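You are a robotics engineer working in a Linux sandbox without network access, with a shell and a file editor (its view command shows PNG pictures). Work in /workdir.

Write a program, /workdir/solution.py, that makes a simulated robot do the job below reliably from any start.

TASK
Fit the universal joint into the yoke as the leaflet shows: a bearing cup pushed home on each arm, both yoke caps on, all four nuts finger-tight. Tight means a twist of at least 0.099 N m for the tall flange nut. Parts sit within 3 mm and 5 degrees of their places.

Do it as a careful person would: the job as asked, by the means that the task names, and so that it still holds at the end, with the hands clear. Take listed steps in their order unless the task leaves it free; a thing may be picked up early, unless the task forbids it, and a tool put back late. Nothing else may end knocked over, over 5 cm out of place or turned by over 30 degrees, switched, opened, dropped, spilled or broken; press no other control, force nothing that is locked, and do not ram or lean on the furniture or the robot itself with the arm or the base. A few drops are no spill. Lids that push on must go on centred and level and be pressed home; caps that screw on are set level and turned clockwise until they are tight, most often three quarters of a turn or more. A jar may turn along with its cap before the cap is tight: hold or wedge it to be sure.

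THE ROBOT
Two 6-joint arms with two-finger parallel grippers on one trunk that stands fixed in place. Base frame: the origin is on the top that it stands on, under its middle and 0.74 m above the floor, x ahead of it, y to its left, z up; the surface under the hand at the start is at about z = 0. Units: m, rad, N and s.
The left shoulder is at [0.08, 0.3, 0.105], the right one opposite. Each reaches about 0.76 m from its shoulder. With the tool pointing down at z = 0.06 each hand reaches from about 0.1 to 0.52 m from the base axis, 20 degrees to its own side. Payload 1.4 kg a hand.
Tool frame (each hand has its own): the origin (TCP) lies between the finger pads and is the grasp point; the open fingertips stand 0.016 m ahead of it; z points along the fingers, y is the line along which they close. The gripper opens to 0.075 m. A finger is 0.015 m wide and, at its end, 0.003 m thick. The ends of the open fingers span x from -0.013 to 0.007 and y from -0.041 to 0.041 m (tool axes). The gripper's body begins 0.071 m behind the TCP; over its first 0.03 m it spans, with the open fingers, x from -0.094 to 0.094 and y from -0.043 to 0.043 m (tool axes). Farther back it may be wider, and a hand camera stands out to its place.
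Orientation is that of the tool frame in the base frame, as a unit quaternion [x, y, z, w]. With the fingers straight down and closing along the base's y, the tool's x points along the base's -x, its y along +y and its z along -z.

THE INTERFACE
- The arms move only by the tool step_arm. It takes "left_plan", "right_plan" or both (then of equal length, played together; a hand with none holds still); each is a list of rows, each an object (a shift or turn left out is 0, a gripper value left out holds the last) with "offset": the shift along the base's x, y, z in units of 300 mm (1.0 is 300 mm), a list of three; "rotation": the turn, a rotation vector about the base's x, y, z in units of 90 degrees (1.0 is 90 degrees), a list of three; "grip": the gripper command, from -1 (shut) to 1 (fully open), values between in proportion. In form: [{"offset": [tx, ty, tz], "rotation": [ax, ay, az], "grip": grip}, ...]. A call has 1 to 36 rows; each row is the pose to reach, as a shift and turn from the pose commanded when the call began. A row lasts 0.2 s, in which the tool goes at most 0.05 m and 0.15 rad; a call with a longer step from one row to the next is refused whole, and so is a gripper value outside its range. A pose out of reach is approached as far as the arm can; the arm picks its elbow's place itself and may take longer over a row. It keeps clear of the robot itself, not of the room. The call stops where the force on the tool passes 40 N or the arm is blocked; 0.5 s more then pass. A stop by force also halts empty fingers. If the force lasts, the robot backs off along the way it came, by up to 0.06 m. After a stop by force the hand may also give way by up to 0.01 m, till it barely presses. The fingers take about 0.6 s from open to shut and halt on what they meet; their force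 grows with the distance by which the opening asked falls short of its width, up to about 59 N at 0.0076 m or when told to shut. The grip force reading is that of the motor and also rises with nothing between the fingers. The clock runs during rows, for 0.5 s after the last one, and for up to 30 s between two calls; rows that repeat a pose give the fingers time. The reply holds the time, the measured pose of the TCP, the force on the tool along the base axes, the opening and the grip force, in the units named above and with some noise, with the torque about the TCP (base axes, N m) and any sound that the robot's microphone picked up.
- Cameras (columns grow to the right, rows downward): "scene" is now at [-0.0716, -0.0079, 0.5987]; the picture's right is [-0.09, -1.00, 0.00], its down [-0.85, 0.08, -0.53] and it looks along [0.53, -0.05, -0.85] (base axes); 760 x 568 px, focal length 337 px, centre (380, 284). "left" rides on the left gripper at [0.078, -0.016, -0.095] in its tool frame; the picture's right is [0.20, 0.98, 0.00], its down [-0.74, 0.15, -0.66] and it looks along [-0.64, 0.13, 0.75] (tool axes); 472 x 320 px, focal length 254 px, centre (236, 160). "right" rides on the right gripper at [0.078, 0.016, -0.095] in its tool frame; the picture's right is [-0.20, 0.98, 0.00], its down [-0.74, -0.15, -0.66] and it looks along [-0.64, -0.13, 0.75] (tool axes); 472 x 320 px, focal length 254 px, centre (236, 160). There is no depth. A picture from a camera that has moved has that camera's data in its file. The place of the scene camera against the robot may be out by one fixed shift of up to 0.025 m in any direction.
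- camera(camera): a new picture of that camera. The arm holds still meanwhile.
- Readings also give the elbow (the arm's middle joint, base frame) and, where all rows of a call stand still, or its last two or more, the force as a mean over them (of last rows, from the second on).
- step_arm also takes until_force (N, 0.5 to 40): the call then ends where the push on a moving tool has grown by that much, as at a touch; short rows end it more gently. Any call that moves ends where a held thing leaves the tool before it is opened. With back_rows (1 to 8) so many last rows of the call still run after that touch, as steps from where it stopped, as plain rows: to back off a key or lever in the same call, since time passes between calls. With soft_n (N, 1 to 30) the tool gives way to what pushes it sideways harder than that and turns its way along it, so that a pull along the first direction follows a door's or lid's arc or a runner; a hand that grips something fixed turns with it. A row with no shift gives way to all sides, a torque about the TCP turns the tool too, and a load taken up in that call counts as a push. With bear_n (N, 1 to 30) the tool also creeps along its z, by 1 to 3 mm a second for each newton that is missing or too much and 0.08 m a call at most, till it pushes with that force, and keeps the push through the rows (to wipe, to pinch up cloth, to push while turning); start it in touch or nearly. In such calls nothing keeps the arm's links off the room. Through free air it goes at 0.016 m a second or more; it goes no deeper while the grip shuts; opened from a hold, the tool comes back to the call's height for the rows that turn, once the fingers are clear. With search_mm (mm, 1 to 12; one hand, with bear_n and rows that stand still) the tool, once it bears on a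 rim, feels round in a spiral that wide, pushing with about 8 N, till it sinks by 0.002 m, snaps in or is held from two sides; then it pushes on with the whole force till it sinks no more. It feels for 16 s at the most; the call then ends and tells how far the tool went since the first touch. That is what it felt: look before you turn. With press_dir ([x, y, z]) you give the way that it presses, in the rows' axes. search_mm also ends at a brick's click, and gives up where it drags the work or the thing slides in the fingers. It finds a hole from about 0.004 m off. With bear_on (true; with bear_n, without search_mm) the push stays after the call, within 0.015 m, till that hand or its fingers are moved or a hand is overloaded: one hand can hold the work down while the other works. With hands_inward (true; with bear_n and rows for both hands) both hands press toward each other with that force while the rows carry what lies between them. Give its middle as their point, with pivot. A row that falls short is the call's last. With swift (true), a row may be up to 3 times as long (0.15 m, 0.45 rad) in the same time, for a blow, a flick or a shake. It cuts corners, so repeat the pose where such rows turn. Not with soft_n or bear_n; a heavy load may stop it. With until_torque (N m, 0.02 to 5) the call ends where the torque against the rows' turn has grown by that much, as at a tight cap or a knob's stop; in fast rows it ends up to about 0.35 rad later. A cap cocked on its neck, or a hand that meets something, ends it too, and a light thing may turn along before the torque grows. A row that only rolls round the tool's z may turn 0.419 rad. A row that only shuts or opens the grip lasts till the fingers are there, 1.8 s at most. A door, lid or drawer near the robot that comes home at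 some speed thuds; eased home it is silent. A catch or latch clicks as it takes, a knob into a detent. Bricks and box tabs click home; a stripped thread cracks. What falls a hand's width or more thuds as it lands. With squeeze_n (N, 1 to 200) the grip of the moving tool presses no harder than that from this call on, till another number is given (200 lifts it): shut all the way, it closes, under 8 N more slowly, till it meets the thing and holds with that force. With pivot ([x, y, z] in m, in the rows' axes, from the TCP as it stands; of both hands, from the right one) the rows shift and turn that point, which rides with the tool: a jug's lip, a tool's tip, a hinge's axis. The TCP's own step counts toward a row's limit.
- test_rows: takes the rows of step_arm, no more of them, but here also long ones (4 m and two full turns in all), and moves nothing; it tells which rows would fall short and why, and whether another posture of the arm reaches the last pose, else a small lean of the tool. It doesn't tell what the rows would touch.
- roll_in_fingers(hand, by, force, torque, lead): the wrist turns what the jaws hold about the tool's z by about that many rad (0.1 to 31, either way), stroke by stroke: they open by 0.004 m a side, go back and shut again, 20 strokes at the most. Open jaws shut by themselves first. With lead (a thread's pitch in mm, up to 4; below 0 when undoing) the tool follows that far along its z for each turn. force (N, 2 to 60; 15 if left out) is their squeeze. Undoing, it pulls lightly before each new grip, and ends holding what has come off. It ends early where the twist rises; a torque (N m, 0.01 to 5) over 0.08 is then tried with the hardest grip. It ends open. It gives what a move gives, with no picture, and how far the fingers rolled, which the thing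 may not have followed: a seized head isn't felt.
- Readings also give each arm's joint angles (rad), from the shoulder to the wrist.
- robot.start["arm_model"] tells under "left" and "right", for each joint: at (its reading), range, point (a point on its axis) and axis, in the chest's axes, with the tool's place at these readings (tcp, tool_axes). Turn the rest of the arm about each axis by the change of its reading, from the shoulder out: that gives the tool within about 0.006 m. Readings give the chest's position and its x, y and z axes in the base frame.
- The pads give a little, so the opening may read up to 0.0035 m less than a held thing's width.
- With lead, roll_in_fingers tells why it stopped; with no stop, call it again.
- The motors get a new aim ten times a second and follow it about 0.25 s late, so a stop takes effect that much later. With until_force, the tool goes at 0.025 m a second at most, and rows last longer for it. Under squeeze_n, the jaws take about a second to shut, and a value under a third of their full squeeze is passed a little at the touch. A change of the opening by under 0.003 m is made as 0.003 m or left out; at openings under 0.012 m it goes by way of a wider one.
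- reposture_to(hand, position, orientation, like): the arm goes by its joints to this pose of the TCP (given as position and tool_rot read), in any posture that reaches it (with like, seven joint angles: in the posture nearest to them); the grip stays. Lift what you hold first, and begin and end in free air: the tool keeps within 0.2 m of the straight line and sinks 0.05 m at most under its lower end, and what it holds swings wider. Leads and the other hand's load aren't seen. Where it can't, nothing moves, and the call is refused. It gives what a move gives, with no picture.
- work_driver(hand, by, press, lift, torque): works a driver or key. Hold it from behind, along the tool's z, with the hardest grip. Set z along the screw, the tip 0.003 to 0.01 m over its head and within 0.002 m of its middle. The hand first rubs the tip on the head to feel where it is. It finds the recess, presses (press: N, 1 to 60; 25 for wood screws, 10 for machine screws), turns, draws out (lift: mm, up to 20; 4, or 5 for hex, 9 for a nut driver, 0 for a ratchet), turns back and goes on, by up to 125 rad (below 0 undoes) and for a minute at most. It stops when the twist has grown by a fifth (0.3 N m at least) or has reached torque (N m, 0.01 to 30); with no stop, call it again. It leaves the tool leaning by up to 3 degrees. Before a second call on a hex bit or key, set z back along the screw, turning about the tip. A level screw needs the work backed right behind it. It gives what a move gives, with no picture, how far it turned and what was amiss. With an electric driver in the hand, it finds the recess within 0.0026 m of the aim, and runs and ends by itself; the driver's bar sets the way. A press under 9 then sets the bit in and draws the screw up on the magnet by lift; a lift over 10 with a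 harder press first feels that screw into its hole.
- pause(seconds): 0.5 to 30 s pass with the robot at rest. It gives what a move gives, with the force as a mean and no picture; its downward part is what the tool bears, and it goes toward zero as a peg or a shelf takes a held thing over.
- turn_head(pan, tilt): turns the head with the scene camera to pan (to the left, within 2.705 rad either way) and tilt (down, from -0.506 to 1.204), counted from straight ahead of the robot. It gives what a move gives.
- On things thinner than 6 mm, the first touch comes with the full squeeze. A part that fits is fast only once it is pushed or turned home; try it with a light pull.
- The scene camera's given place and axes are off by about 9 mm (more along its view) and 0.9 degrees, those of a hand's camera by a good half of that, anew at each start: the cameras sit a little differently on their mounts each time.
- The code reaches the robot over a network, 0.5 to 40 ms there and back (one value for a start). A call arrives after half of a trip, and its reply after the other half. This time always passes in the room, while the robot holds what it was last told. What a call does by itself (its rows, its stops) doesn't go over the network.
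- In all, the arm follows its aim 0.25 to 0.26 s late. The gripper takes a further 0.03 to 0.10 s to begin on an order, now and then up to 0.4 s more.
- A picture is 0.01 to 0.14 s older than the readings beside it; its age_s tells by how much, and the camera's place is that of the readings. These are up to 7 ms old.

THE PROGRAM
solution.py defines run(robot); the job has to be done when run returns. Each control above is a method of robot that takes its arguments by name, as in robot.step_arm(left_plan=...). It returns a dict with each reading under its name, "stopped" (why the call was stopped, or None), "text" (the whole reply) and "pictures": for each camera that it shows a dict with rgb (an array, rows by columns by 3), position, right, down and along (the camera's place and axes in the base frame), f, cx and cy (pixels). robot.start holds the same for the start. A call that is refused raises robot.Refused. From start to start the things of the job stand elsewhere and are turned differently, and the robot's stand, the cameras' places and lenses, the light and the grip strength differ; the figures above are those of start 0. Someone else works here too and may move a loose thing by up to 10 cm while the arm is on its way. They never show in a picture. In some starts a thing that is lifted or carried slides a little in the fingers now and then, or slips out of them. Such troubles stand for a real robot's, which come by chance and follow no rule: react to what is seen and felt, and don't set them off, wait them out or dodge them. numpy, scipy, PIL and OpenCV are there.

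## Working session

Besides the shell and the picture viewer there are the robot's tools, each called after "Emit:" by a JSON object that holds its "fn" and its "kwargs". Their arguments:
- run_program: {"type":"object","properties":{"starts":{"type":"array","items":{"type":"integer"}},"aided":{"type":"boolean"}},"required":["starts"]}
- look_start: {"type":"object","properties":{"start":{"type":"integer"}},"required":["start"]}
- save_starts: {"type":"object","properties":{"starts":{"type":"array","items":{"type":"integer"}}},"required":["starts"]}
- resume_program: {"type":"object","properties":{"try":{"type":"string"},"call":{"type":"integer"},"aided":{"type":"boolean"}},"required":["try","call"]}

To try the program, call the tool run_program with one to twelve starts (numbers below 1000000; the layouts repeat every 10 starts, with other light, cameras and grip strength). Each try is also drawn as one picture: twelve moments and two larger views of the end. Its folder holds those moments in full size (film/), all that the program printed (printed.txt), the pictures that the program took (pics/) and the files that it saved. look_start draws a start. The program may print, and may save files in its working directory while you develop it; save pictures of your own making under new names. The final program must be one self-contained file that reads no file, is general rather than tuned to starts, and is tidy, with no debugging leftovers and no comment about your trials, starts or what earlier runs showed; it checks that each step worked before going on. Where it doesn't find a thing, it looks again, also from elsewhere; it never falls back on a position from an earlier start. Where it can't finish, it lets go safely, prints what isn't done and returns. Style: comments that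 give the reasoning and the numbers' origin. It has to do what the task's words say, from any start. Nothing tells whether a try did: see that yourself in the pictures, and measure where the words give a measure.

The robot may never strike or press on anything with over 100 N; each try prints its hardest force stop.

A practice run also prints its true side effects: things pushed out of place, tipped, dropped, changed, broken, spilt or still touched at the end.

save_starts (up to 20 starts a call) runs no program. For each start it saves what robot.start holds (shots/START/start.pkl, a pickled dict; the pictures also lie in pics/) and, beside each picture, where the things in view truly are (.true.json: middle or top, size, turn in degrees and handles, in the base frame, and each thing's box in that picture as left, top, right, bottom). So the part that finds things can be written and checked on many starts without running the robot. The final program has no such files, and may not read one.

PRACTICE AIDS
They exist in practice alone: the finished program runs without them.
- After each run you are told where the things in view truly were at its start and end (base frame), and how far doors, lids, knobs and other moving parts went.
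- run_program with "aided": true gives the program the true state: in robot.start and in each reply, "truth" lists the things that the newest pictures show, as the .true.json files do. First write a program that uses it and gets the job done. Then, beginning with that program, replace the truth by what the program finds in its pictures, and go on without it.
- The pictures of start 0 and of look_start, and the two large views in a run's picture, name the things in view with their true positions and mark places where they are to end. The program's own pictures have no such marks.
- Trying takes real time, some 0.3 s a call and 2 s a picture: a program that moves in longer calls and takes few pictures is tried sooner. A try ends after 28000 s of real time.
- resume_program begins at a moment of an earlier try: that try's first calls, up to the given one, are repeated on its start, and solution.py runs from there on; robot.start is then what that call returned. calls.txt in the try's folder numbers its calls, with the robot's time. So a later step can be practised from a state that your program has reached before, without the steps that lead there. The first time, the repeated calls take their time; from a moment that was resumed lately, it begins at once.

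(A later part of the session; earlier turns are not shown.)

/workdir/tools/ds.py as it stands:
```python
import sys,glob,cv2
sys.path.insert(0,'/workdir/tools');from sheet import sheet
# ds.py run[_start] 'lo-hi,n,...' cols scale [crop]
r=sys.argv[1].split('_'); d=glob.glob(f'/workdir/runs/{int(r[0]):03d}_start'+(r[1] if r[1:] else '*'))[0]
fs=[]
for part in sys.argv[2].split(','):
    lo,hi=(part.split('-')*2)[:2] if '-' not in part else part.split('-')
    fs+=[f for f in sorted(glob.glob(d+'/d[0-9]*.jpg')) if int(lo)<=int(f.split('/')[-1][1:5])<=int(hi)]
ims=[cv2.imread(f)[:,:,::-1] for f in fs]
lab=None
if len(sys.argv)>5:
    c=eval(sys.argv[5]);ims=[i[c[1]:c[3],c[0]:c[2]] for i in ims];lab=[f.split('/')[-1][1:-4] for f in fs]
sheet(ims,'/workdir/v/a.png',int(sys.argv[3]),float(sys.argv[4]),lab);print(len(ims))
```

```bash
cd /workdir && cat src/plan.py
```

```text
# ---------------------------------------------------------------- room to move

class Room:
    """The arms among the things. One works at a time, while the other waits."""

    def __init__(self, hands, bench):
        self.hands, self.bench = hands, bench
        self.failures = []      # (hand, tool pose) where something went wrong
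        self.chance = np.random.default_rng(0)
        self.stoppages = []     # the balls of an arm where a move of it was stopped

    def frame(self, hand):
        """The robot's standing parts as rods (end, end, radius): the mast with its foot, and the arms' feet.

        They are 5 to 10 mm fuller than they look, since the arm's own control ends a move about there.
        """
        middle = hand.chain.base - hand.told_base
        rods = [(middle, (0, 0, -10), (0, 0, 30), 62), (middle, (-4, 0, 40), (-4, 0, 83), 47), (middle, (0, 0, 104), (-160, 0, 560), 28)]
        for foot in (middle + one.told_base for one in self.hands):
            rods += [(foot, (6, -76, 42), (6, 76, 42), 43), (foot, (0, 0, 60), (0, 0, 105), 50)]
        return [(origin + np.array(a) * MM, origin + np.array(b) * MM, radius * MM) for origin, a, b, radius in rods]

    def parked(self, hand):
        """The other arm as rods. It may be 5 degrees off its readings, so they grow fuller toward its hand."""
        other = self.hands[hand is self.hands[0]]
        (_, shoulder, elbow, end, wrist, _), axes, tool = other.chain.hinges(other.from_motors(other.home))
        corner = elbow + 0.17 * (end - elbow) - 0.2 * np.cross(axes[2], end - elbow)
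        body, tips, camera = carry(tool, [(-0.044, 0, -0.07), (0, 0, -0.01), other.mount[:3, 3]])
        return [(shoulder, elbow, 0.072), (corner, end, 0.09), (wrist, wrist - 0.083 * axes[4], 0.08),
                (end, body, 0.1), (body, tips, 0.11), (body, camera, 0.07)]

    def outline(self):
        """Balls that cover the robot in a picture, with a berth for what is not known of its pose."""
        balls = [(centre, radius + 0.025) for a, b, radius in self.frame(self.hands[0]) if b[2] < 0.2 for centre in np.linspace(a, b, 3)]
        for hand in self.hands:
            (centres,), radii = hand.balls(hand.joints)
            balls += zip(centres, radii + 0.04)
        return balls

    def clearance(self, hand, joints, width, load=None, without=None):
        """For each posture: the least distance of the arm, its fingers and a load (shape, pose in the hand)."""
        hinges, _, tools = hand.chain.hinges(np.reshape(joints, (-1, 6)))
        centres, radii = hand.balls(joints, width)
        skin = finger_points(width)
        if load:
            skin = np.vstack([skin, carry(load[1], load[0].corners[::1 + len(load[0].corners) // 60])])
        points = np.concatenate([carry_each(tools, skin), centres], 1)
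        radii = np.r_[np.zeros(len(skin)), radii]
        room = self.bench.distance(points.reshape(-1, 3), without).reshape(points.shape[:2]) - radii
        some = np.r_[0:len(skin):5, len(skin):len(radii) - 4]       # not the upper arm, which starts in its own foot
        own = [segment_distance(points[:, some], a, b) - radius - radii[some] for a, b, radius in self.frame(hand) + self.parked(hand)]
        some, shoulder, elbow = some[:-7], hinges[:, 1, None], hinges[:, 2, None]
        own += [segment_distance(points[:, some], shoulder, end) - radius - radii[some] for end, radius in ((shoulder, 0.053), (elbow, 0.038))]
        own += [np.linalg.norm(centres - stopped, axis=-1).max(1, keepdims=True) - 0.02 for stopped in self.stoppages]
        return np.min([room.min(1)] + [distance.min(1) for distance in own], axis=0)

    def waiting_posture(self, hand):
        """A hand waits out of the other's way, and so far from all things that it comes and goes without brushing them."""
        turns = grid(np.arange(-20, 60, 10) * np.sign(hand.chain.base[1]), (0, -12, -24), (0, -12, -24), [0], [0], [0]) * DEG
        ways = hand.motors + np.linspace(0, 1, 8)[:, None, None] * turns
        clear, margin = self.clearance(hand, ways, OPENING).reshape(8, -1), hand.margin(ways)
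        free = (clear.min(0) >= np.minimum(clear[0], 0.02)) & (margin[-1] >= np.minimum(margin[0], 0.15))
        away = np.linalg.norm((hand.chain.tool(ways[-1]) - self.bench.yoke)[:, :2, 3], axis=1)
        merits = np.minimum(away, 0.33) + 3 * np.minimum(clear[-1], 0.04) - 0.05 * np.linalg.norm(turns, axis=1)
        return ways[-1, np.where(free, merits, -np.inf).argmax()]

    def risk(self, hand, tools, widths, without=None, thorough=True):
        """What speaks against each tool pose: 1 for a berth of 1.2 mm; infinite where it can't be taken."""
        joints = hand.chain.solve(tools)
        margin, widths = hand.margin(joints), np.broadcast_to(widths, np.shape(tools)[:-2])
        risk = np.where(margin > LIMIT_BERTH, 0.05 / np.maximum(margin, LIMIT_BERTH), np.inf)
        risk += 4 * (joints[..., 0] * np.sign(hand.chain.base[1]) < -105 * DEG)     # the way there leads past the mast
        for width in np.unique(widths) if thorough else ():
            some = np.isfinite(risk) & (widths == width)
            if some.any():
                chunks = np.array_split(joints[some], 1 + some.sum() // 500)
                clear = np.concatenate([self.clearance(hand, chunk, width, without=without) for chunk in chunks])
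                risk[some] += np.where(clear > 0.4 * MM, 1.2 * MM / np.maximum(clear, 0.4 * MM), np.inf)
        for failed, place in self.failures if thorough else ():
            apart = np.linalg.norm((np.asarray(tools) - place)[..., :3, :] * [0.06, 0.06, 0.06, 1], axis=(-1, -2))
            risk += 1.5 * (failed is hand) * np.exp(-(apart / 0.04) ** 2)
        return risk

    def route(self, hand, goal, width, load, berth):
        """Postures close together, and their clearances, from where the hand is to the goal; or None.

        The shortest way through random postures near the straight one and above it. A leg is only checked
        once a way uses it; if it is blocked, legs that pass near that spot become dearer. Near the two ends
        the way need not be clearer than they are.
        """
        start, chance = hand.joints, self.chance
        ends = hand.chain.tool(np.array([start, goal]))[:, :3, 3]
        ends_clear = self.clearance(hand, [start, goal], width, load)

        def spare(joints):
            clear = self.clearance(hand, joints, width, load)
            away = np.linalg.norm(hand.chain.tool(joints)[:, None, :3, 3] - ends, axis=-1)
            return clear, clear - np.minimum(berth, (ends_clear - MM + 7 * min(berth, 0.016) * away).min(1))

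        def marked(joints):
            return np.c_[joints * [0.2, 0.15, 0.12, 0.08, 0.08, 0.05], hand.chain.tool(joints)[:, :3, 3]]

        shares = np.clip(chance.uniform(-0.5, 1.5, (400, 1)), 0, 1)
        noise = chance.normal(size=(400, 6)) * [0.15, 0.35, 0.35, 0.3, 0.1, 0.15] * chance.uniform(0.1, 1.3, (400, 1))
        noise[::2, 1:3] = -1.5 * np.abs(noise[::2, 1:3])        # shoulder back and elbow open: both lift the hand
        raised = hand.chain.solve([pose(z * EZ) @ hand.chain.tool(end) for end in (start, goal) for z in (0.02, 0.05, 0.09)])
        nodes = np.vstack([raised[np.isfinite(raised).all(1)], start + shares * (goal - start) + noise])
        nodes = hand.from_motors(np.clip(hand.to_motors(nodes), *(hand.chain.limits + [[0.07], [-0.07]])))
        nodes = np.vstack([start, goal, nodes[spare(nodes)[1] > 0][:140]])
        marks = marked(nodes)
        lengths = np.linalg.norm(marks[:, None] - marks, axis=-1)
        costs, legs = lengths * (1 + 0.5 * lengths) + 0.08, {}
        for _ in range(150):
            total, before = dijkstra(costs, indices=1, return_predecessors=True)
            if not np.isfinite(total[0]):
                break
            a, way = 0, []
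            while a != 1:
                b = before[a]
                if (a, b) not in legs:
                    joints = np.linspace(nodes[a], nodes[b], 2 + int(lengths[a, b] / 0.008))[1:]
                    clear, room = spare(joints)
                    if room.min() < 0:
                        passing = segment_distance(marked(joints)[room.argmin()], marks[:, None], marks)
                        costs += (costs > 0) * 0.15 * np.exp(-(passing / 0.04) ** 2)
                        costs[a, b] = costs[b, a] = 0       # no leg
                        break
                    legs[a, b] = joints, clear
                way.append(legs[a, b])
                a = b
            else:
                return tuple(np.concatenate(column) for column in zip(*way))
        return None

    def way(self, hand, goal, width, load):
        berth = 0.016 if hand.calibrated else 0.04
        for share in (1, 0.5, 0.25):
            way = self.route(hand, goal, width, load, share * berth)
            if way:
                return way
        raise Trouble("there is no clear way")

    def follow(self, hand, joints, clear):
        """Go along a way, slowly where things are near. After a stop, go back some 60 mm of it."""
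        places, rows, last = hand.chain.tool(joints), [], hand.place
        for k in range(len(joints) - 1):
            step, pace = gap(last, places[k + 1]), np.clip(clear[max(k - 3, 0):k + 5].min(), 0.012, 0.042)
            if size(step[:3]) > pace or size(step[3:]) > 0.138:
                rows.append(joints[k])
                last = places[k]
        ending = hand.run(rows + [joints[-1]] * 2)
        if ending:
            self.stoppages.append(hand.balls(hand.joints)[0])
            reached = np.linalg.norm(joints - hand.joints, axis=1).argmin()
            hand.run(list(joints[reached::-3][:5]))
            raise Trouble(ending)

    def travel(self, hand, goal, width=None, load=None):
        """Go to a posture round all that is in the way. The fingers go to the width as soon as they have room for it."""
        def room_for_fingers(joints):
            return np.min([self.clearance(hand, joints, one) for one in np.linspace(hand.width, width, 5)], axis=0)

        if width is not None and abs(width - hand.width) > 2 * MM:
            if room_for_fingers(hand.joints)[0] < 5 * MM:
                joints, clear = self.way(hand, goal, hand.width, None)
                count = 1 + np.minimum(room_for_fingers(joints), 0.008).argmax()
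                self.follow(hand, joints[:count], clear[:count])
            hand.open_to(width)
        self.follow(hand, *self.way(hand, goal, hand.width, load))

    def views(self, hand, point, distances=(0.17, 0.21, 0.26)):
        """Tool poses whose camera has the point in the clear part of its picture, over the fingers; and costs.

        Near and steep views are best: in a flat one, things hide each other and seem to lie farther off.
        """
        ray = hand.mount[:3, :3] @ unit([0, -math.tan(16 * DEG), 1])
        options = grid(np.arange(0, 360, 20) * DEG, np.arange(-15, 46, 15) * DEG, np.arange(-40, 41, 20) * DEG, distances)
        axes = np.array([hanging(yaw, pitch) @ turn(lean * EX) for yaw, pitch, lean, _ in options])
        tools = np.array([pose(point - R @ (hand.mount[:3, 3] + ray * d), R) for R, d in zip(axes, options[:, 3])])
        costs = self.risk(hand, tools, OPENING, thorough=False) + 8 * (options[:, 3] - distances[0]) + 4 * (1 + (axes @ ray)[:, 2]) ** 2
        index = np.flatnonzero(np.isfinite(costs))
        if len(index):
            spare = self.clearance(hand, hand.chain.solve(tools[index]), OPENING) - (0.008 if hand.calibrated else 0.03)
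            costs[index] += np.where(spare > 0, 0.006 / np.maximum(spare, 1e-4), np.inf)
        return tools[np.isfinite(costs)], costs[np.isfinite(costs)]


# ---------------------------------------------------------------- choosing grasps

HOVER = pose(0.035 * EZ)        # from this far up a part is approached, and so far it is lifted
STOP_COST = 2.5                 # of putting a part down to take it anew
SHOVE = 0.06                    # how far a part is pushed along the bench when it lies too close to something
DEAD_COST = 25                  # of a stop from which no way goes on
SPARE, SLACK = 0.014, 0.006     # how much wider than a part the fingers open on the bench, and in the yoke


class Goal:
    """A place in the yoke. The part comes in against the way out, which is given in the seat's frame.

    Distances along it (mm): at lead the part is still free, within catch it stays when let go, and
    the hand lets go at one of the shorts. On the way in it sways by so many mm along the seat's axes.
    """

    def __init__(self, name, kind, seat, way_out, lead, catch, shorts, sway):
        self.name, self.kind, self.seat, self.way_out = name, kind, seat, np.array(way_out, float)
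        self.lead, self.catch, self.shorts, self.sway = lead * MM, catch * MM, np.array(shorts) * MM, np.array(sway) * MM
        self.thing, self.pushes, self.done = None, 0, False     # the part in this place, once there is one
        self.rejected = None        # a part that lies wrongly in it, and is to be taken out

    def spare(self, thing):
        return SLACK if thing and thing is self.rejected else SPARE


class Choice:
    """A hand, its pose in the part's frame, and where the part is then: a pose, or a distance short of the seat."""

    def __init__(self, cost, hand=None, grasp=None, width=None, place=None, short=None):
        self.cost, self.hand, self.grasp, self.width, self.place, self.short = cost, hand, grasp, width, place, short


def cheapest(choices):
    return min(choices, key=lambda choice: choice.cost, default=Choice(np.inf))


class Planner:
    """The least risky way of a part to its seat: straight, or by stops on the bench where it is taken anew.

    Stops hand a part over to the other arm, turn it round, or turn it over.
    """

    def __init__(self, room, goal, seat):
        self.room, self.goal, self.kind, self.seat = room, goal, goal.kind, seat
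        self.direct = {hand: self.seat_risks(hand, self.kind.grasps).min((0, 2)) for hand in room.hands}
        self.stops, self.ahead = None, self.direct      # for each hand and grasp, the cost still to come

    def risks(self, hand, grasps, place, moves, spare, **options):
        """Risks by move (a level one, of the part at this place), by grasp and by the part's symmetry."""
        holds = place @ self.kind.symmetries @ grasps.poses[:, None]
        lowest = np.min(holds[..., 2, :] @ np.c_[finger_points(0), np.ones(2 * len(FINGER_SKIN))].T, axis=-1)
        slant = np.abs(holds[..., 2, 1])
        some = (holds[..., 2, 2] < -0.45) & (slant < 0.55) & (lowest > MM + slant * grasps.widths[:, None] / 2)
        widths = np.minimum(grasps.widths + spare, OPENING)[np.nonzero(some)[0]]
        table = np.full((len(moves),) + some.shape, np.inf, np.float32)
        table[:, some] = self.room.risk(hand, np.array(moves)[:, None] @ holds[some], widths, **options)
        return table + 2.5 * slant.astype(np.float32) + grasps.costs[:, None].astype(np.float32) / 2

    def seat_risks(self, hand, grasps):
        """A cup that the camera sees square from the side shows its distance only to 4 mm: too roughly to go on its arm."""
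        goal, out = self.goal, self.seat[:3, :3] @ self.goal.way_out
        risks = self.risks(hand, grasps, self.seat, [pose(out * d) for d in (*goal.shorts, goal.lead)], SLACK, without=goal.rejected)
        on_the_way = np.maximum.accumulate(risks[::-1])[:0:-1]
        side_on = np.exp(-(grasps.poses[:, :1, :3] @ SIGHT / 0.25) ** 2) * (self.kind is CUPS)
        return on_the_way + 0.04 * goal.shorts[:, None, None] / MM + 5 * side_on + 0.4 * (not hand.calibrated)

    def bench_risks(self, hand, grasps, place, without=None):
        """The hand's camera has to see the part past the yoke and what is in it."""
        risks = self.risks(hand, grasps, place, [np.eye(4), HOVER], self.goal.spare(without), without=without).max(0)
        some = np.isfinite(risks)
        eyes = (place @ self.kind.symmetries @ grasps.poses[:, None] @ hand.mount)[some][:, :3, 3]
        risks[some] += 3 * in_the_way(self.room.bench.assembly(), place[:3, 3], eyes, 0.004)
        return risks

    def pick(self, thing, place=None):
        """The grasp to begin with, for a part where it lies or at another place."""
        def best(hand):
            costs = risks[hand] + self.ahead[hand][:, None] + 0.4 * (not hand.calibrated)
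            g, s = np.unravel_index(costs.argmin(), costs.shape)
            return Choice(costs[g, s], hand, self.kind.symmetries[s] @ grasps.poses[g], grasps.widths[g])

        grasps, place = self.kind.grasps, thing.place if place is None else place
        risks = {hand: self.bench_risks(hand, grasps, place, thing) for hand in self.room.hands}
        if cheapest(map(best, self.room.hands)).cost > STOP_COST + 2:
            self.consider_stops()
        return cheapest(map(best, self.room.hands))

    def shove(self, thing, best):
        """A push along the bench after which a part is easier to take, if there is one that beats the best grasp."""
        room, corners, middle = self.room, carry(thing.place, self.kind.shape.corners), thing.place[:3, 3]
        ground, skins, lanes = corners[:, 2].min(), carry_each(SHOVES, finger_points(0)), []
        for way in circle((0, 0, 0), EZ, SHOVE, 24, arc=(-7.5, 352.5)):
            swept = np.maximum(corners, (-9, -9, ground + 0.005)) + np.linspace(0.2, 1, 6)[:, None, None] * way
            if room.bench.distance(swept.reshape(-1, 3), thing).min() > MM:
                nearer = unit(way) @ unit(self.seat[:3, 3] - middle)
                lanes.append((STOP_COST + self.pick(thing, pose(way) @ thing.place).cost - 0.5 * nearer, way))
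        for afterwards, way in sorted(lanes, key=lambda lane: lane[0]):
            if afterwards + 0.3 > best.cost:
                break
            # The tips start 4 mm up, and the foremost point of the fingers 6 mm behind the part.
            ahead = np.where(skins[..., 2] < corners[:, 2].max() - ground, skins @ unit(way), 0).max(1)
            back = ahead[ahead < 0.016, None] + 0.006 - ((corners - middle) @ unit(way)).min()
            tools = SHOVES[ahead < 0.016]
            tools[:, :3, 3] += np.r_[middle[:2], ground + 0.004] - back * unit(way)
            for hand in room.hands:
                risks = room.risk(hand, tools, 0.0) + 50 * (back[:, 0] - back.min()) + 1 + tools[:, 2, 2] + 0.4 * (not hand.calibrated)
                some = np.argsort(risks)[:60]
                later = room.risk(hand, np.array([HOVER, pose(way / 2), pose(way)])[:, None] @ tools[some], 0.0, thing).max(0)
                best = cheapest([best] + [Choice(afterwards + cost, hand, place=tool, short=way)
                                          for cost, tool in zip((risks[some] + later) / 2, tools[some])])
        return best

    def consider_stops(self):
        """Clear spots near the yoke, with each rest and yaw; then the cost to come, over up to three stops."""
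        if self.stops is not None:
            return
        bench, grasps = self.room.bench, self.kind.grasps
        spots = bench.cells[::12, ::12][(distance_from(bench.labels != GREEN) > self.kind.shape.reach + 0.022)[::12, ::12]]
        spots = spots[np.argsort(np.linalg.norm(spots - bench.yoke[:3, 3], axis=1))][:36] * [1, 1, 0]
        self.stops = [(rest, np.array([lying_at(spot, yaw) for spot in spots for yaw in np.arange(0, period, 30 * DEG)]))
                      for rest, period in self.kind.rests if len(spots)]
        if not self.stops:
            return
        tables = {hand: [self.stop_risks(hand, grasps.tilted(tilt)) + 4 * abs(tilt) for tilt in self.kind.tilts]
                  for hand in self.room.hands}
        for _ in range(3):
            self.onward = np.min([(tables[hand][0] + self.ahead[hand]).min(1) for hand in tables], axis=0) + STOP_COST
            self.ahead = {hand: np.minimum(self.direct[hand], (np.min(tables[hand], 0) + self.onward[:, None]).min(0))
                          for hand in tables}

    def stop_risks(self, hand, grasps):
        """By stop and grasp, for reach alone."""
        return np.concatenate([self.risks(hand, grasps, rest, moves, SPARE, thorough=False).min(2) + 0.3
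                               for rest, moves in self.stops])

    def put(self, hand, grasp, width, aside):
        """Where to bring a part that is held: to its seat, or to a stop. Aside: to a stop in any case."""
        held = Grasps([(grasp, round(width, 3), 0.0)])
        risks = self.seat_risks(hand, held)[:, 0]
        short, s = np.unravel_index(risks.argmin(), risks.shape)
        best = Choice(np.inf if aside else risks[short, s], hand, place=self.kind.symmetries[s], short=self.goal.shorts[short])
        if best.cost > STOP_COST + 1.5:
            self.consider_stops()
        if not self.stops:
            return best
        places = np.concatenate([moves @ rest for rest, moves in self.stops])
        hopes = np.array([self.stop_risks(hand, held.tilted(tilt))[:, 0] + 4 * abs(tilt) for tilt in self.kind.tilts])
        hopes += np.minimum(self.onward, DEAD_COST)
        for tried, index in enumerate(np.argsort(hopes, axis=None)[:150]):     # now with all that stands near
            t, k = np.unravel_index(index, hopes.shape)
            if hopes[t, k] > best.cost - 0.5 - 0.05 * tried:
                break
            tilt = spin(self.kind.tilts[t] * grasp[:3, 1])
            risks = self.bench_risks(hand, held.tilted(self.kind.tilts[t]), places[k])[0] + 4 * abs(self.kind.tilts[t]) + STOP_COST
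            if risks.min() < best.cost:
                cost = risks.min() + min(self.pick(Thing(self.kind, places[k])).cost, DEAD_COST)
                best = cheapest([best, Choice(cost, hand, place=places[k] @ self.kind.symmetries[risks.argmin()] @ tilt)])
        return best
```

```bash
cd /workdir && python3 tools/ds.py 44_34 '153,157,159,163' 2 1.3 '(150,100,800,560)' >/dev/null; sed -n 1,184p src/parts.py
```

```text
# The measures below (mm) are those of the kit and of the gripper, taken from close pictures.
# The yoke's frame: origin on the bench under its middle, x from saddle to saddle, z up.
AXIS_HEIGHT = 66        # top of the saddles, and the height of the seated spider's arms
STUD_X, STUD_Y, STUD_TOP = 33, 23, 97
PLATE_TOP, BOARD_TOP = 10, 8
ARM_END = 38.5          # half the spider's span
CUP_HALF, CUP_RADIUS, CUP_SEAL = 8.5, 13.5, 3.2
CAP_HEIGHT, NUT_HEIGHT = 19, 13


def yoke_shape():
    s, top = Shape(), AXIS_HEIGHT
    s.block((-70, 70), (-52, 52), (0, PLATE_TOP))
    s.rod((0, 0, PLATE_TOP), (0, 0, 32), 24)
    s.block((-40.5, 40.5), (-32.5, 32.5), (32, 42))
    s.rod((0, 0, top - 15.7), (0, 0, top - 12.5), 22.6, sides=24)
    s.ring((0, 0, top - 12.5), EZ, 22.6, 48)
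    s.ring((0, 0, top - 15.7), EZ, 22.6, 48)
    s.paint("yellow", np.vstack([circle((0, 0, top - 12.5), EZ, r, 12) for r in (8, 18)]))
    s.paint("blue", np.vstack([grid((-64, -48, 48, 64), (-20, 0, 20), [PLATE_TOP]),
                               grid((-36, -12, 12, 36), (-45, 45), [PLATE_TOP])]))
    for a in (1, -1):
        s.line((-69.7, a * 51.8, 8.6), (69.7, a * 51.8, 8.6), 24)
        s.line((a * 69.7, -51.8, 8.6), (a * 69.7, 51.8, 8.6), 18)
        s.line((-40, a * 32.7, 34), (40, a * 32.7, 34), 14, 0.4)
        s.line((a * 40.7, -32, 34), (a * 40.7, 32, 34), 12, 0.4)
        s.block((a * 25, a * 41), (-32.8, 32.8), (42, top - 14))
        for x in (25, 41):
            s.ring((a * x, 0, top), EX, 14, 14, arc=(10, 170))
        for b in (1, -1):
            foot, head = (a * STUD_X, b * STUD_Y, top), (a * STUD_X, b * STUD_Y, STUD_TOP - 1)
            s.rod(foot, head, 4)
            s.flanks(foot, head, 4, 10)
            s.ring(foot, EZ, 4, 10)
            s.ring(head + EZ, EZ, 3, 10)
            s.paint("bright", np.linspace(foot, head, 5)[1:])
            pin = np.array([a * 14.55, b * 14.55, top - 12.5])
            s.rod(pin, pin + 9 * EZ, 2.6, sides=8)
            s.flanks(pin, pin + 5 * EZ, 2.6, 2, 0.5)
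            s.rod((a * 56, b * 38, PLATE_TOP), (a * 56, b * 38, 15), 7.5, sides=8)
            s.ring((a * 56, b * 38, 11), EZ, 8.3, 14, 0.5)
            s.paint("bright", [(a * 56, b * 38, 15)])
            s.block((a * 25, a * 41), (b * 14, b * 32.8), (42, top))
            s.solid([(a * x, b * y, top - z) for x in (25, 41) for y, z in ((3, 14), (14, 14), (14, 4))])
            s.paint("brown", grid((a * 27, a * 39), (b * 16.5, b * 30), [top]))
            for x in (25, 41):
                s.line((a * x, b * 14, top), (a * x, b * 32.8, top), 6)
                s.line((a * x, b * 32.8, 42), (a * x, b * 32.8, top), 7)
            for y in (14, 32.8):
                s.line((a * 25, b * y, top), (a * 41, b * y, top), 5)
    return s


def spider_shape():
    s = Shape()
    s.rod(-9.5 * EZ, 9.5 * EZ, 17, sides=16)
    for face in (EZ, -EZ):
        s.rod(9.5 * face, 12 * face, 17, 14.5, sides=16)
        s.ring(12 * face, EZ, 14.5, 28, 0.5)
        s.ring(9.5 * face, EZ, 17, 28)
        s.paint("dull", np.vstack([circle(12 * face, EZ, r, 8) for r in (5, 11)]))
    for arm in (EX, -EX, EY, -EY):
        s.rod(12 * arm, 24 * arm, 10)
        s.rod(24 * arm, (ARM_END - 1.6) * arm, 8)
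        s.flanks(16 * arm, 24 * arm, 10, 3)
        s.flanks(24 * arm, (ARM_END - 1.6) * arm, 8, 5)
        s.ring(24 * arm, arm, 10, 16, 0.5)
        s.ring(24 * arm, arm, 8, 16)
        s.ring((ARM_END - 1.6) * arm, arm, 8, 14, 0.5)
        s.ring(ARM_END * arm, arm, 6.6, 14)
        s.paint("dull", circle(21 * arm, arm, 10, 8))
        s.paint("bright", np.vstack([circle(x * arm, arm, 8, 10) for x in (27, 33)]))
    return s


def cup_shape():
    """The mouth, with its black seal and its red inside, faces +x."""
    s, end, chamfer, seal = Shape(), CUP_HALF * EX, (1 - CUP_HALF) * EX, (CUP_HALF - CUP_SEAL) * EX
    s.rod(-end, chamfer, 12.75, CUP_RADIUS, sides=20)
    s.rod(chamfer, seal, CUP_RADIUS, sides=20)
    s.rod(seal, end, 13, sides=20)
    s.flanks(chamfer, seal, CUP_RADIUS, 7)
    for centre, radius in ((-end, 12.75), (chamfer, CUP_RADIUS), (seal, CUP_RADIUS), (end, 13)):
        s.ring(centre, EX, radius, 36)
    s.paint("dark", np.vstack([circle((seal + end) / 2, EX, 13, 24), circle(end, EX, 11, 12)]))
    s.paint("red", circle(end, EX, 4.5, 10))
    s.paint("bright", np.vstack([circle(x * EX, EX, CUP_RADIUS, 12) for x in (-5, 2)]))
    return s


def cap_shape():
    """The origin lies in the middle of the block; the arch opens to -z."""
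    s, h = Shape(), CAP_HEIGHT / 2
    s.block((-33, 33), (-8, 8), (14 - h, h))
    s.paint("dull", np.vstack([grid(np.linspace(-30, 30, 11), (-5, 5), [h]), grid((-29, -18, 18, 29), (-5, 5), [-h]),
                               grid((-29, -18, 18, 29), (-8, 8), (-5, 5))]))
    for a in (1, -1):
        s.block((a * 14, a * 33), (-8, 8), (-h, h))
        s.solid([(a * x, y, z - h) for y in (-8, 8) for x, z in ((3, 14), (14, 14), (14, 4))])
        s.line((-33, a * 7.9, h), (33, a * 7.9, h), 24)
        s.ring((0, a * 7.9, -h), EY, 14, 16, arc=(190, 350))
        for z in (-h, h):
            s.line((a * 33, -8, z), (a * 33, 8, z), 6)
            s.ring((a * STUD_Y, 0, z), EZ, 4.35, 16)
        for b in (1, -1):
            s.line((a * 33, b * 7.9, -h), (a * 33, b * 7.9, h), 6)
            s.line((a * 14, b * 7.9, -h), (a * 33, b * 7.9, -h), 6)
    return s


def nut_shape():
    """The origin lies at half height; the flange is at -z and two flats face along y."""
    s, h = Shape(), NUT_HEIGHT / 2
    corners = [7.45 * np.array([math.cos(k * 60 * DEG), math.sin(k * 60 * DEG), 0]) for k in range(7)]
    s.rod(-h * EZ, (1 - h) * EZ, 8.2)
    s.solid([corner + z * EZ for corner in corners for z in (1 - h, h)])
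    s.ring(h * EZ, EZ, 4, 20)
    s.ring(-h * EZ, EZ, 4, 20)
    s.ring((0.7 - h) * EZ, EZ, 8.2, 28)
    for a, b in zip(corners, corners[1:]):
        s.line(a + h * EZ, b + h * EZ, 4)
        s.line(a + (2.2 - h) * EZ, b + (2.2 - h) * EZ, 4, 0.7)
        s.line(a + (2.2 - h) * EZ, a + h * EZ, 4, 0.8)
        s.paint("grey", [(a + b) / 2 + z * EZ for z in (-1, 3)])
    for z in (-h, h):
        s.paint("grey", circle(z * EZ, EZ, 5.4, 12))
        s.paint("dull", circle(z * EZ, EZ, 1.8, 8))
    return s


# A finger's sections from the tip back: z, front x, back x, inner face's y, outer face's y.
FINGER_SECTIONS = ((14.8, 5.9, -4.8, 0.1, 2.8), (4.8, 6.1, -14.3, 0.1, 4.6), (-5.2, 6, -23, 0.4, 6.3),
                   (-18.2, 6.5, -34.7, 1.2, 9.4), (-33.2, 6.5, -48.4, 2.2, 16), (-49.2, 6.4, -62.6, 3.1, 22.6))


def finger_shape(side):
    """One finger in the tool's frame, as it stands when the gripper is shut."""
    s = Shape()
    sections = [np.array([(front, side * inner, z), (front, side * outer, z), (back, side * inner, z),
                          (back, side * (0.4 * inner + 0.6 * outer), z)])
                for z, front, back, inner, outer in FINGER_SECTIONS]
    s.line(sections[0][0], sections[0][1], 2, 2)
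    s.line(sections[0][0], sections[0][2], 4)
    for a, b in zip(sections, sections[1:]):
        s.solid(np.vstack([a, b]))
        s.line(a[1], b[1], 7)
        s.line(a[2], b[2], 7)
        s.paint("dull", [(a + b).mean(0) / 2 * [0, 1, 1] + 6.6 * EX])
    s.block((-94, 7), (side * 3, side * 25), (-72, -49))
    return s


def finger_skin():
    """Points on the finger at +y, close enough together that no stud fits between them.

    It is taken as a plain wedge, a little fuller than it looks.
    """
    points = []
    for z in (16, 12, 7, 1, -5, -11, -17, -24, -32, -40, -48):
        back, outer = np.interp(z, (-48, 12.5, 16), (-62, -7, -7)), np.interp(z, (-48, 16), (22, 2.6))
        points += list(np.linspace((7, outer, z), (back, outer, z), 2 + int((7 - back) / 7)))
        points += [(7, 0, z), (back, 0, z)]
    return np.array(points) * MM


def cradle_shape():
    """The rails that a cup lies between on the parts board, in the cup's frame; as wide as the open fingers."""
    s = Shape()
    s.block((-13, 13), (-23, 23), (-22, -6.5))
    return s


def leaflet_shape():
    """The leaflet on its stand, as a wedge. It faces -y; the origin is under its middle."""
    s = Shape()
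    s.solid([(x, y, z) for x in (-210, 210) for y, z in ((-96, 0), (40, 265), (60, 265), (96, 0))])
    return s


CRADLE, LEAFLET, FINGER_SKIN = cradle_shape(), leaflet_shape(), finger_skin()
YOKE, SPIDER, CUP, CAP, NUT = yoke_shape(), spider_shape(), cup_shape(), cap_shape(), nut_shape()
FINGERS = {side: finger_shape(side) for side in (1, -1)}
```

View /workdir/v/a.png

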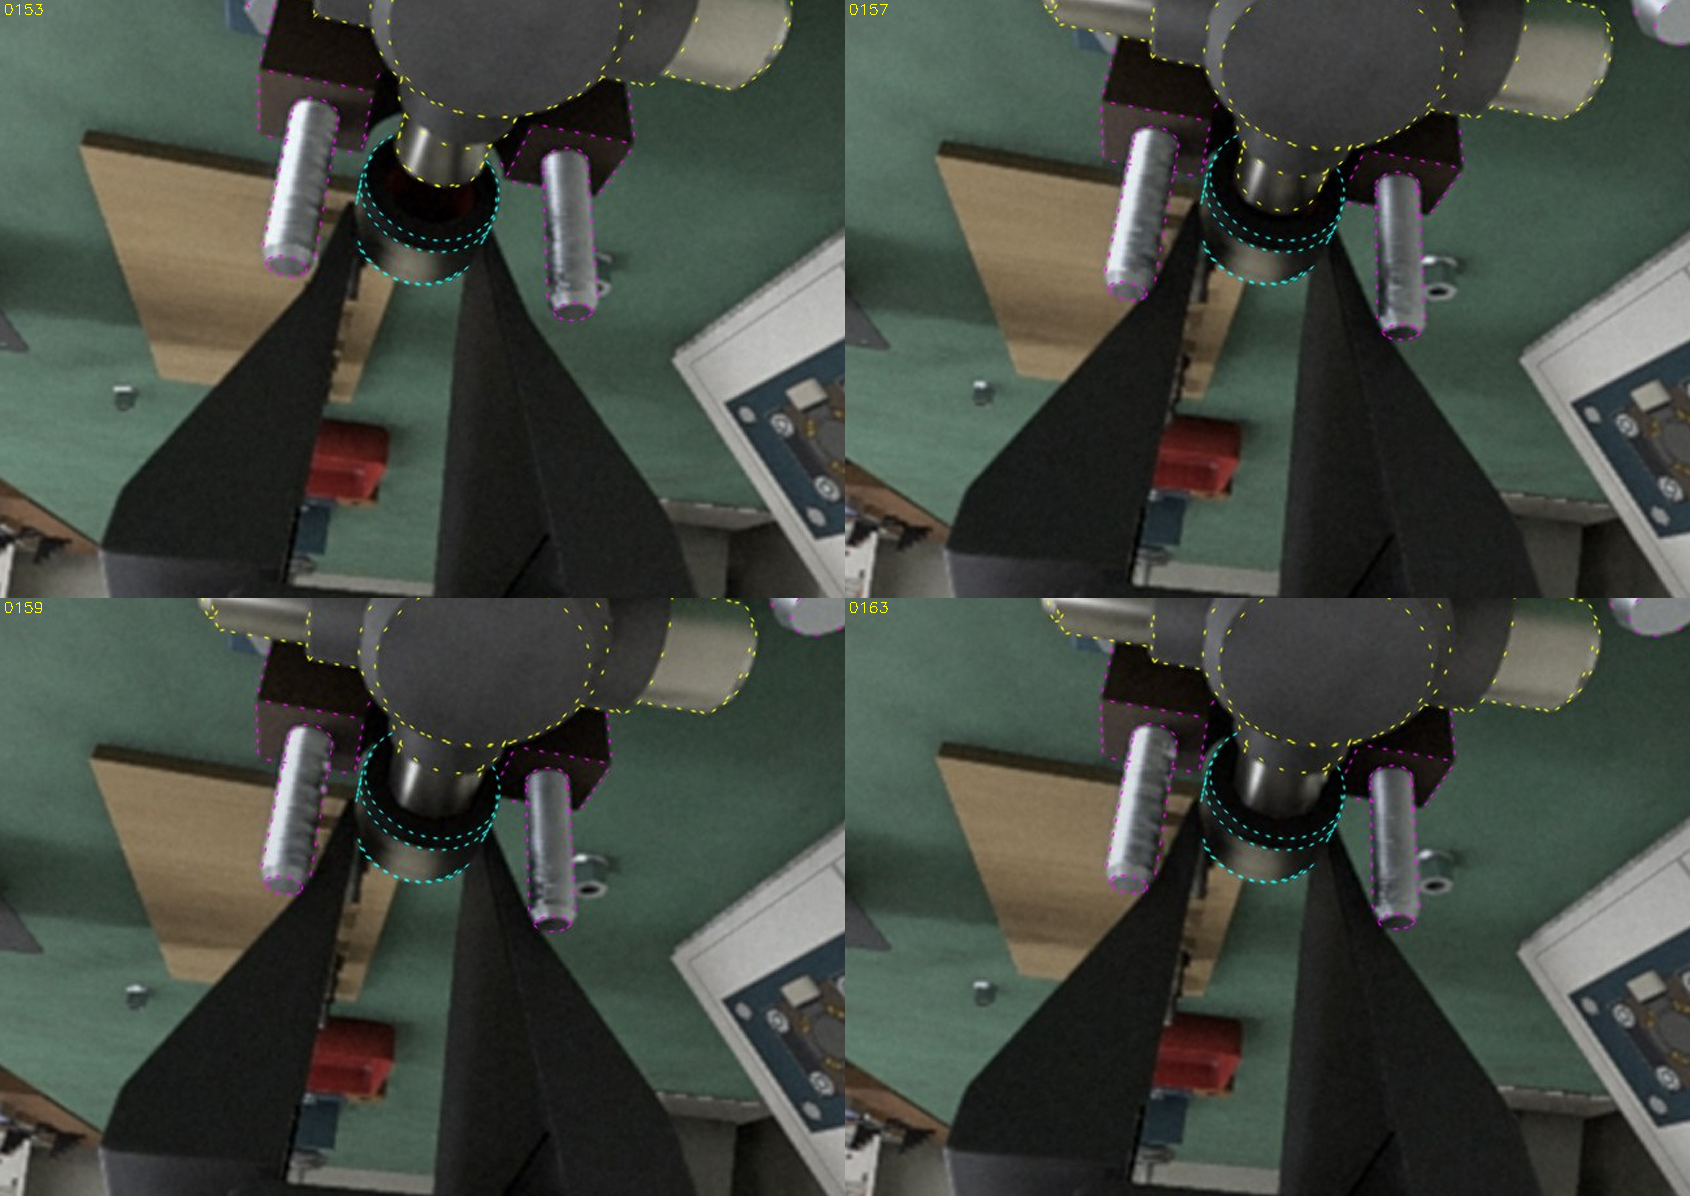

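```bash
cd /workdir && cat src/arm.py
```

```text
# ---------------------------------------------------------------- arms

MOVING = [0, 1, 3, 4, 5, 6]     # the third of the seven joints listed is a dummy
UPRIGHT = np.array([0, 0, 0, 0, math.pi / 2, 0])    # the joints' readings with the arm straight up
LIMIT_BERTH = 0.05              # rad kept from a joint's end: the arm's aim lies about that far off
SPRINGS = np.array([350, 350, 350, 11, 13, 8.0])    # N m a joint gives per rad that it lags
OPENING = 0.075


class Trouble(Exception):
    """A step did not go as planned."""


class DeadEnd(Exception):
    """Trying again would not help."""


def chained(points, axes, angles):
    """How each link of a chain moves when its joints turn by these angles."""
    cross, angles = np.cross(np.eye(3), axes[:, None]), np.asarray(angles)[..., None, None]
    turns = np.eye(3) + np.sin(angles) * cross + (1 - np.cos(angles)) * (cross @ cross)
    moves = np.zeros(turns.shape[:-2] + (4, 4))
    moves[..., :3, :3], moves[..., 3, 3] = turns, 1
    moves[..., :3, 3] = points - (turns @ points[..., None])[..., 0]
    for k in range(1, len(axes)):
        moves[..., k, :, :] = moves[..., k - 1, :, :] @ moves[..., k, :, :]
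    return moves


class Chain:
    """An arm's geometry, from the robot's own description. All methods take many postures at once.

    Angles count from the upright arm. That lies in one plane, and its last two axes meet in the wrist.
    """

    AXES = np.array([EZ, EY, EY, EY, EX, EZ])

    def __init__(self, model, chest):
        points, axes = np.array(model["point"])[MOVING] + chest, unit(np.array(model["axis"])[MOVING])
        moves = chained(points, axes, UPRIGHT - np.array(model["at"])[MOVING])
        self.signs = np.sign(((moves[:, :3, :3] @ axes[..., None])[..., 0] * self.AXES).sum(1))
        self.limits = np.sort(self.angles(np.array(model["range"]).T), axis=0)
        self.limits[0, 2] = 0.35        # at 0.24 rad the arm is straight, and small moves take the elbow far
        self.base = points[0] * [1, 1, 0]
        self.points = (np.array([carry(*pair) for pair in zip(moves, points)]) - self.base) * [1, 0, 1]
        self.points[4:] = self.points[5, 0], 0, self.points[4, 2]
        self.tip = pose((carry(moves[5], np.add(model["tcp"], chest)) - self.base) * [1, 0, 1])

    def angles(self, readings):
        return (np.asarray(readings)[..., MOVING] - UPRIGHT) * self.signs

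    def hinges(self, joints):
        """A point of each joint's axis, the axes, and the tool's pose."""
        moves = chained(self.points, self.AXES, joints)
        moves[..., :3, 3] += self.base
        turns = moves[..., :3, :3]
        return ((turns @ self.points[..., None])[..., 0] + moves[..., :3, 3], (turns @ self.AXES[..., None])[..., 0],
                moves[..., 5, :, :] @ self.tip)

    def tool(self, joints):
        return self.hinges(joints)[2]

    def planar(self):
        """Shoulder, upper arm, forearm and wrist link as complex numbers z + ix: a pitch multiplies them."""
        flat = self.points[1:5, 2] + 1j * self.points[1:5, 0]
        return flat[0], np.diff(flat)

    def levers(self, joints):
        """The moment of a unit weight at the wrist about each joint."""
        outward = (self.planar()[1] * np.exp(1j * np.cumsum(joints[..., 1:4], axis=-1))).imag
        levers = np.zeros(joints.shape)
        levers[..., 1:4] = np.cumsum(outward[..., ::-1], axis=-1)[..., ::-1]
        return levers

    def solve(self, places):
        """Joints for these tool poses, with the elbow up; NaN where the arm is too short."""
        places = np.asarray(places)
        axes = places[..., :3, :3]
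        wrist = places[..., :3, 3] + axes @ (self.points[5] - self.tip[:3, 3]) - self.base
        bearing = np.arctan2(wrist[..., 1], wrist[..., 0])
        cos, sin = np.cos(bearing), np.sin(bearing)
        normal = cos[..., None] * axes[..., 1, :] - sin[..., None] * axes[..., 0, :]    # the plane's, in tool axes
        pitch = np.arctan2(cos * axes[..., 0, 2] + sin * axes[..., 1, 2], axes[..., 2, 2])
        root, (upper, fore, last) = self.planar()
        span = wrist[..., 2] + 1j * np.hypot(wrist[..., 0], wrist[..., 1]) - root - last * np.exp(1j * pitch)
        with np.errstate(invalid="ignore"):
            elbow = np.arccos((abs(span) ** 2 - abs(upper) ** 2 - abs(fore) ** 2) / (2 * abs(upper * fore)))
            elbow -= np.angle(fore / upper)
            shoulder = np.angle(span / (upper + fore * np.exp(1j * elbow)))
            return np.stack([bearing, shoulder, elbow, wrap(pitch - shoulder - elbow),
                             -np.arcsin(normal[..., 2]), np.arctan2(normal[..., 0], normal[..., 1])], -1)


class Link:
    """The robot, and its newest readings."""

    def __init__(self, robot):
        self.robot, self.now = robot, dict(robot.start)

    def do(self, control, **arguments):
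        try:
            reply = getattr(self.robot, control)(**arguments)
        except self.robot.Refused as refusal:
            raise Trouble(f"{control} was refused: {refusal}") from None
        self.now.update(reply)
        return reply


class Hand:
    """One arm with its gripper and camera. Poses in and out are true ones, not the motors' readings."""

    def __init__(self, link, side):
        self.link, self.side = link, side
        self.chain = Chain(link.now["arm_model"][side], np.array(link.now["chest position"]))
        self.told_base = self.chain.base
        self.errors = np.zeros(12)      # each joint's offset, and its sag for each metre of lever
        self.play = np.zeros(6)         # what the last sighting showed beyond that, in the joints
        self.calibrated = False
        self.bench_tint = None
        self.grip, self.aim = 1.0, self.motors
        self.home = self.motors         # where it waits; at the start it stands clear of everything
        picture = Picture(link.now["pictures"][side])
        self.told_mount = inverse(self.read) @ picture.told
        self.mount, self.mount_share = self.told_mount, 0.6
        self.find_fingers(picture)

    def reading(self, name):
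        return self.link.now[f"{self.side}_{name}"]

    @property
    def width(self):
        return self.reading("grip_width")

    @property
    def read(self):
        return pose(self.reading("position") + self.chain.base - self.told_base,
                    Rotation.from_quat(self.reading("tool_rot")).as_matrix())

    @property
    def motors(self):
        """The tool's pose is read more finely than the joints, so the joints are reckoned from it."""
        rough, fine = self.chain.angles(self.reading("joint angles")), self.chain.solve(self.read)
        return fine if np.abs(fine - rough).max() < 0.05 else rough

    def bend(self, joints, errors=None):
        errors = self.errors if errors is None else errors
        return errors[:6] + errors[6:12] * self.chain.levers(joints)

    def from_motors(self, motors):
        return motors + self.bend(motors) + self.play

    def to_motors(self, joints):
        return joints - self.play - self.bend(joints - self.errors[:6])

    @property
    def joints(self):
        return self.from_motors(self.motors)

    @property
    def place(self):
        return self.chain.tool(self.joints)

    def margin(self, joints):
        """How far the motors stay from their limits; far below 0 where there is no posture."""
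        with np.errstate(invalid="ignore"):
            motors = self.to_motors(joints)
        room = np.minimum(motors - self.chain.limits[0], self.chain.limits[1] - motors).min(-1)
        return np.nan_to_num(room, nan=-9.0)

    # ---- seeing

    def fingers(self):
        return [(FINGERS[side], pose(side * self.width / 2 * EY)) for side in (1, -1)]

    def find_fingers(self, picture):
        """The fingers are in every picture: where they show tells how the camera truly sits."""
        picture = picture.seen_from(self.told_mount)
        starts = [pose(self.told_mount[:3, 2] * depth * MM) for depth in range(-12, 13, 4)]
        for _, start in picture.search(self.fingers(), starts, 26, level=False)[:4]:
            match = picture.fit(self.fingers(), start, np.eye(4), belief(4, 0.3), reaches=(6, 4, 3, 2, 2))
            if match.share > self.mount_share:
                self.mount, self.mount_share = inverse(match.place) @ self.told_mount, match.share

    def look(self, mend_mount=False):
        picture = Picture(self.link.do("camera", camera=self.side)["pictures"][self.side], self.bench_tint)
        if mend_mount:
            self.find_fingers(picture)
        self.bench_tint = picture.bench_tint
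        picture.motors, picture.tool = self.motors, self.place
        picture.camera = picture.tool @ self.mount
        picture.in_front = [(shape, inverse(self.mount) @ T) for shape, T in self.fingers()]
        return picture

    def calibrate(self, target, sightings, known=None):
        """Fit the joints' errors and the base's place to sightings of a known pose.

        Each sighting is (motors, that pose in the camera's frame). Gives how far each is then off.
        A hand that is known already tells where the trunk stands.
        """
        motors, seen = (np.array(column) for column in zip(*sightings))
        self.chain.base = self.told_base + (known.chain.base - known.told_base if known else 0)
        # Offsets of a few degrees, sag of about one, a camera known to a millimetre, and the
        # scene camera's error, which all places on the bench have in common.
        spreads = np.r_[np.full(12, 3 * DEG), np.full(3, 0.7 * MM), np.full(3, 0.3 * DEG), np.full(2, 0.003 if known else 0.015)]

        def misses(scaled):
            x = scaled * spreads
            places = self.chain.tool(motors + self.bend(motors, x)) @ nudged(self.mount, x[12:18]) @ seen
            shifts = places[:, :3, 3] + np.r_[x[18:], 0] - target[:3, 3]
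            turns = turn_vector(places[:, :3, :3] @ target[:3, :3].T)
            return np.r_[shifts.ravel() / (0.6 * MM), turns.ravel() / (0.3 * DEG), scaled]

        fitted = least_squares(misses, np.zeros(20), loss="soft_l1", f_scale=2)
        x = fitted.x * spreads
        self.errors, self.play, self.chain.base = x[:12], np.zeros(6), self.chain.base + np.r_[x[18:], 0]
        return np.linalg.norm(fitted.fun[:3 * len(motors)].reshape(-1, 3), axis=1) * 0.6 * MM

    def correct(self, picture, true, seen):
        """A fixed thing at its true pose showed as if at another: the hand is off by the difference."""
        shift = true @ inverse(seen)
        picture.tool, picture.camera = shift @ picture.tool, shift @ picture.camera
        joints = self.chain.solve(picture.tool)
        if np.isfinite(joints).all():
            self.play = joints - picture.motors - self.bend(picture.motors)

    # ---- its own room

    def body(self, width):
        """The gripper, the wrist and the camera as balls in the tool's frame: x, y, z, radius."""
        camera, stalk = self.mount[:3, 3] - 0.009 * self.mount[:3, 2], np.array([-0.014, 0, -0.125])
        groups = [(grid((-82, -44, -4), (-31, 0, 31), [-70]) * MM, 14),
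                  (grid([-90], (-38, 0, 38), [-59]) * MM, 6.5),
                  (grid((-62, -30, -2), np.array([-1, 1]) * (width / 2 / MM + 14), [-60]) * MM, 13),
                  (grid([-44], [0], (-100, -135, -170, -205)) * MM, 36),
                  (np.linspace(stalk, camera, 4)[1:3], 11), ([camera], 20)]
        return np.vstack([np.c_[points, np.full(len(points), radius * MM)] for points, radius in groups])

    def balls(self, joints, width=OPENING):
        """For each posture the centres of the hand's balls, then 7 of the forearm, then 4 of the upper arm; and radii.

        The forearm runs 60 mm beside the elbow, and the housing of the wrist's motor stands out by 110 mm.
        """
        points, axes, tools = self.chain.hinges(np.reshape(joints, (-1, 6)))
        body, (_, shoulder, elbow, end, wrist, _) = self.body(width), points.swapaxes(0, 1)
        corner = elbow + 0.17 * (end - elbow) - 0.2 * np.cross(axes[:, 2], end - elbow)
        links = [*(wrist - out * axes[:, 4] for out in (0.04, 0.083)), *np.linspace(corner, end, 5), *np.linspace(shoulder, elbow, 6)[2:]]
        return (np.concatenate([carry_each(tools, body[:, :3]), np.stack(links, 1)], 1),
                np.r_[body[:, 3], 0.032, 0.032, np.full(9, 0.043)])

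    # ---- moving

    def aimed(self, pressing=True):
        return self.from_motors(self.aim) if pressing else self.joints

    def run(self, path, width=None, pressing=False, **options):
        """Send rows through these postures; gives why the move ended early, or None.

        Rows count from the arm's own aim, which lies a little off where it stands. In free air that
        lag is kept, so each move takes out the miss of the one before. While pressing it must not
        add up, so then the rows count from the posture that was last aimed at.
        """
        if width is not None:
            self.grip = float(np.clip(2 * width / OPENING - 1, -1, 1))
        stations = [self.aim if pressing else self.motors]
        for motors in self.to_motors(np.array(path)):       # a row may go 0.05 m and 0.15 rad at most
            step = gap(*self.chain.tool([stations[-1], motors]))
            turning = max(size(step[3:]), np.abs(motors - stations[-1])[[0, 5]].sum())
            count = 1 + int(max(size(step[:3]) / 0.044, turning / (0.4 if options.get("swift") else 0.14)))
            stations += list(np.linspace(stations[-1], motors, count + 1)[1:])
        for first in range(0, len(stations) - 1, 36):
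            here, *places = self.chain.tool(stations[first:first + 37])
            rows = [{"offset": (step[:3] / 0.3).tolist(), "rotation": (step[3:] / (math.pi / 2)).tolist(),
                     "grip": self.grip} for step in (gap(here, there).round(7) for there in places)]
            reply = self.link.do("step_arm", **{self.side + "_plan": rows}, **options)
            ending = reply["stopped"] or ("out of reach" if "out of reach" in reply["text"] else None)
            if ending:
                self.aim = self.motors
                return ending
        self.aim = stations[-1]
        return None

    def glide(self, *places, pace=0.012, rest=2, pressing=False, **options):
        """Go on straight lines through the poses, so far in a row, and rest for some rows."""
        poses, last = [], self.chain.tool(self.aimed(pressing))
        for place in places:
            step = gap(last, place)
            count = max(1, math.ceil(size(step[:3]) / pace), math.ceil(size(step[3:]) / 0.135))
            poses += [nudged(last, step * (k + 1) / count) for k in range(count)]
            last = place
        path = self.chain.solve(poses)
        if self.margin(path).min() < -0.02:
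            raise Trouble("a straight move is out of reach")
        return self.run(list(path) + [path[-1]] * rest, pressing=pressing, **options)

    def roll(self, place):
        """Roll to a pose near by, the way round that the last joint allows, with the TCP on a straight line."""
        ends = np.array([self.joints, self.chain.solve(place)])
        tools = self.chain.tool(np.linspace(*ends, 2 + int(np.abs(ends[1] - ends[0])[[0, 5]].sum() / 0.33)))
        tools[:, :3, 3] = np.linspace(*tools[[0, -1], :3, 3], len(tools))
        return self.run([*self.chain.solve(tools[1:]), ends[1], ends[1]], swift=True)

    def open_to(self, width, **options):
        return self.run([self.aimed()], width, pressing=True, **options)

    def press(self, place, force, sway=np.zeros((2, 3)), pressing=True):
        """Go to a pose and press with the fingertips: aim beyond it by what each joint's spring needs for its share.

        On the way the hand goes round an ellipse with the two half-axes of sway, which swells and dies away.
        """
        joints = self.chain.solve(place)
        if self.margin(joints) < -0.02:
            return "out of reach"
        points, axes, _ = self.chain.hinges(joints)
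        aim = joints + np.cross(axes, carry(place, FINGER_SKIN[0] * EZ) - points) @ force / SPRINGS
        shares = np.linspace(0, 1, 21 if sway.any() else 6)[1:, None]
        offsets = np.c_[np.sin(5 * math.pi * shares), np.cos(5 * math.pi * shares)] @ sway * np.clip(5 * (1 - shares), 0, 1)
        swaying = np.nan_to_num(self.chain.solve([pose(offset) @ place for offset in offsets]) - joints)
        start = self.aimed(pressing)
        return self.run(list(start + np.minimum(1.3 * shares, 1) * (aim - start) + swaying) + [aim], pressing=pressing)
```

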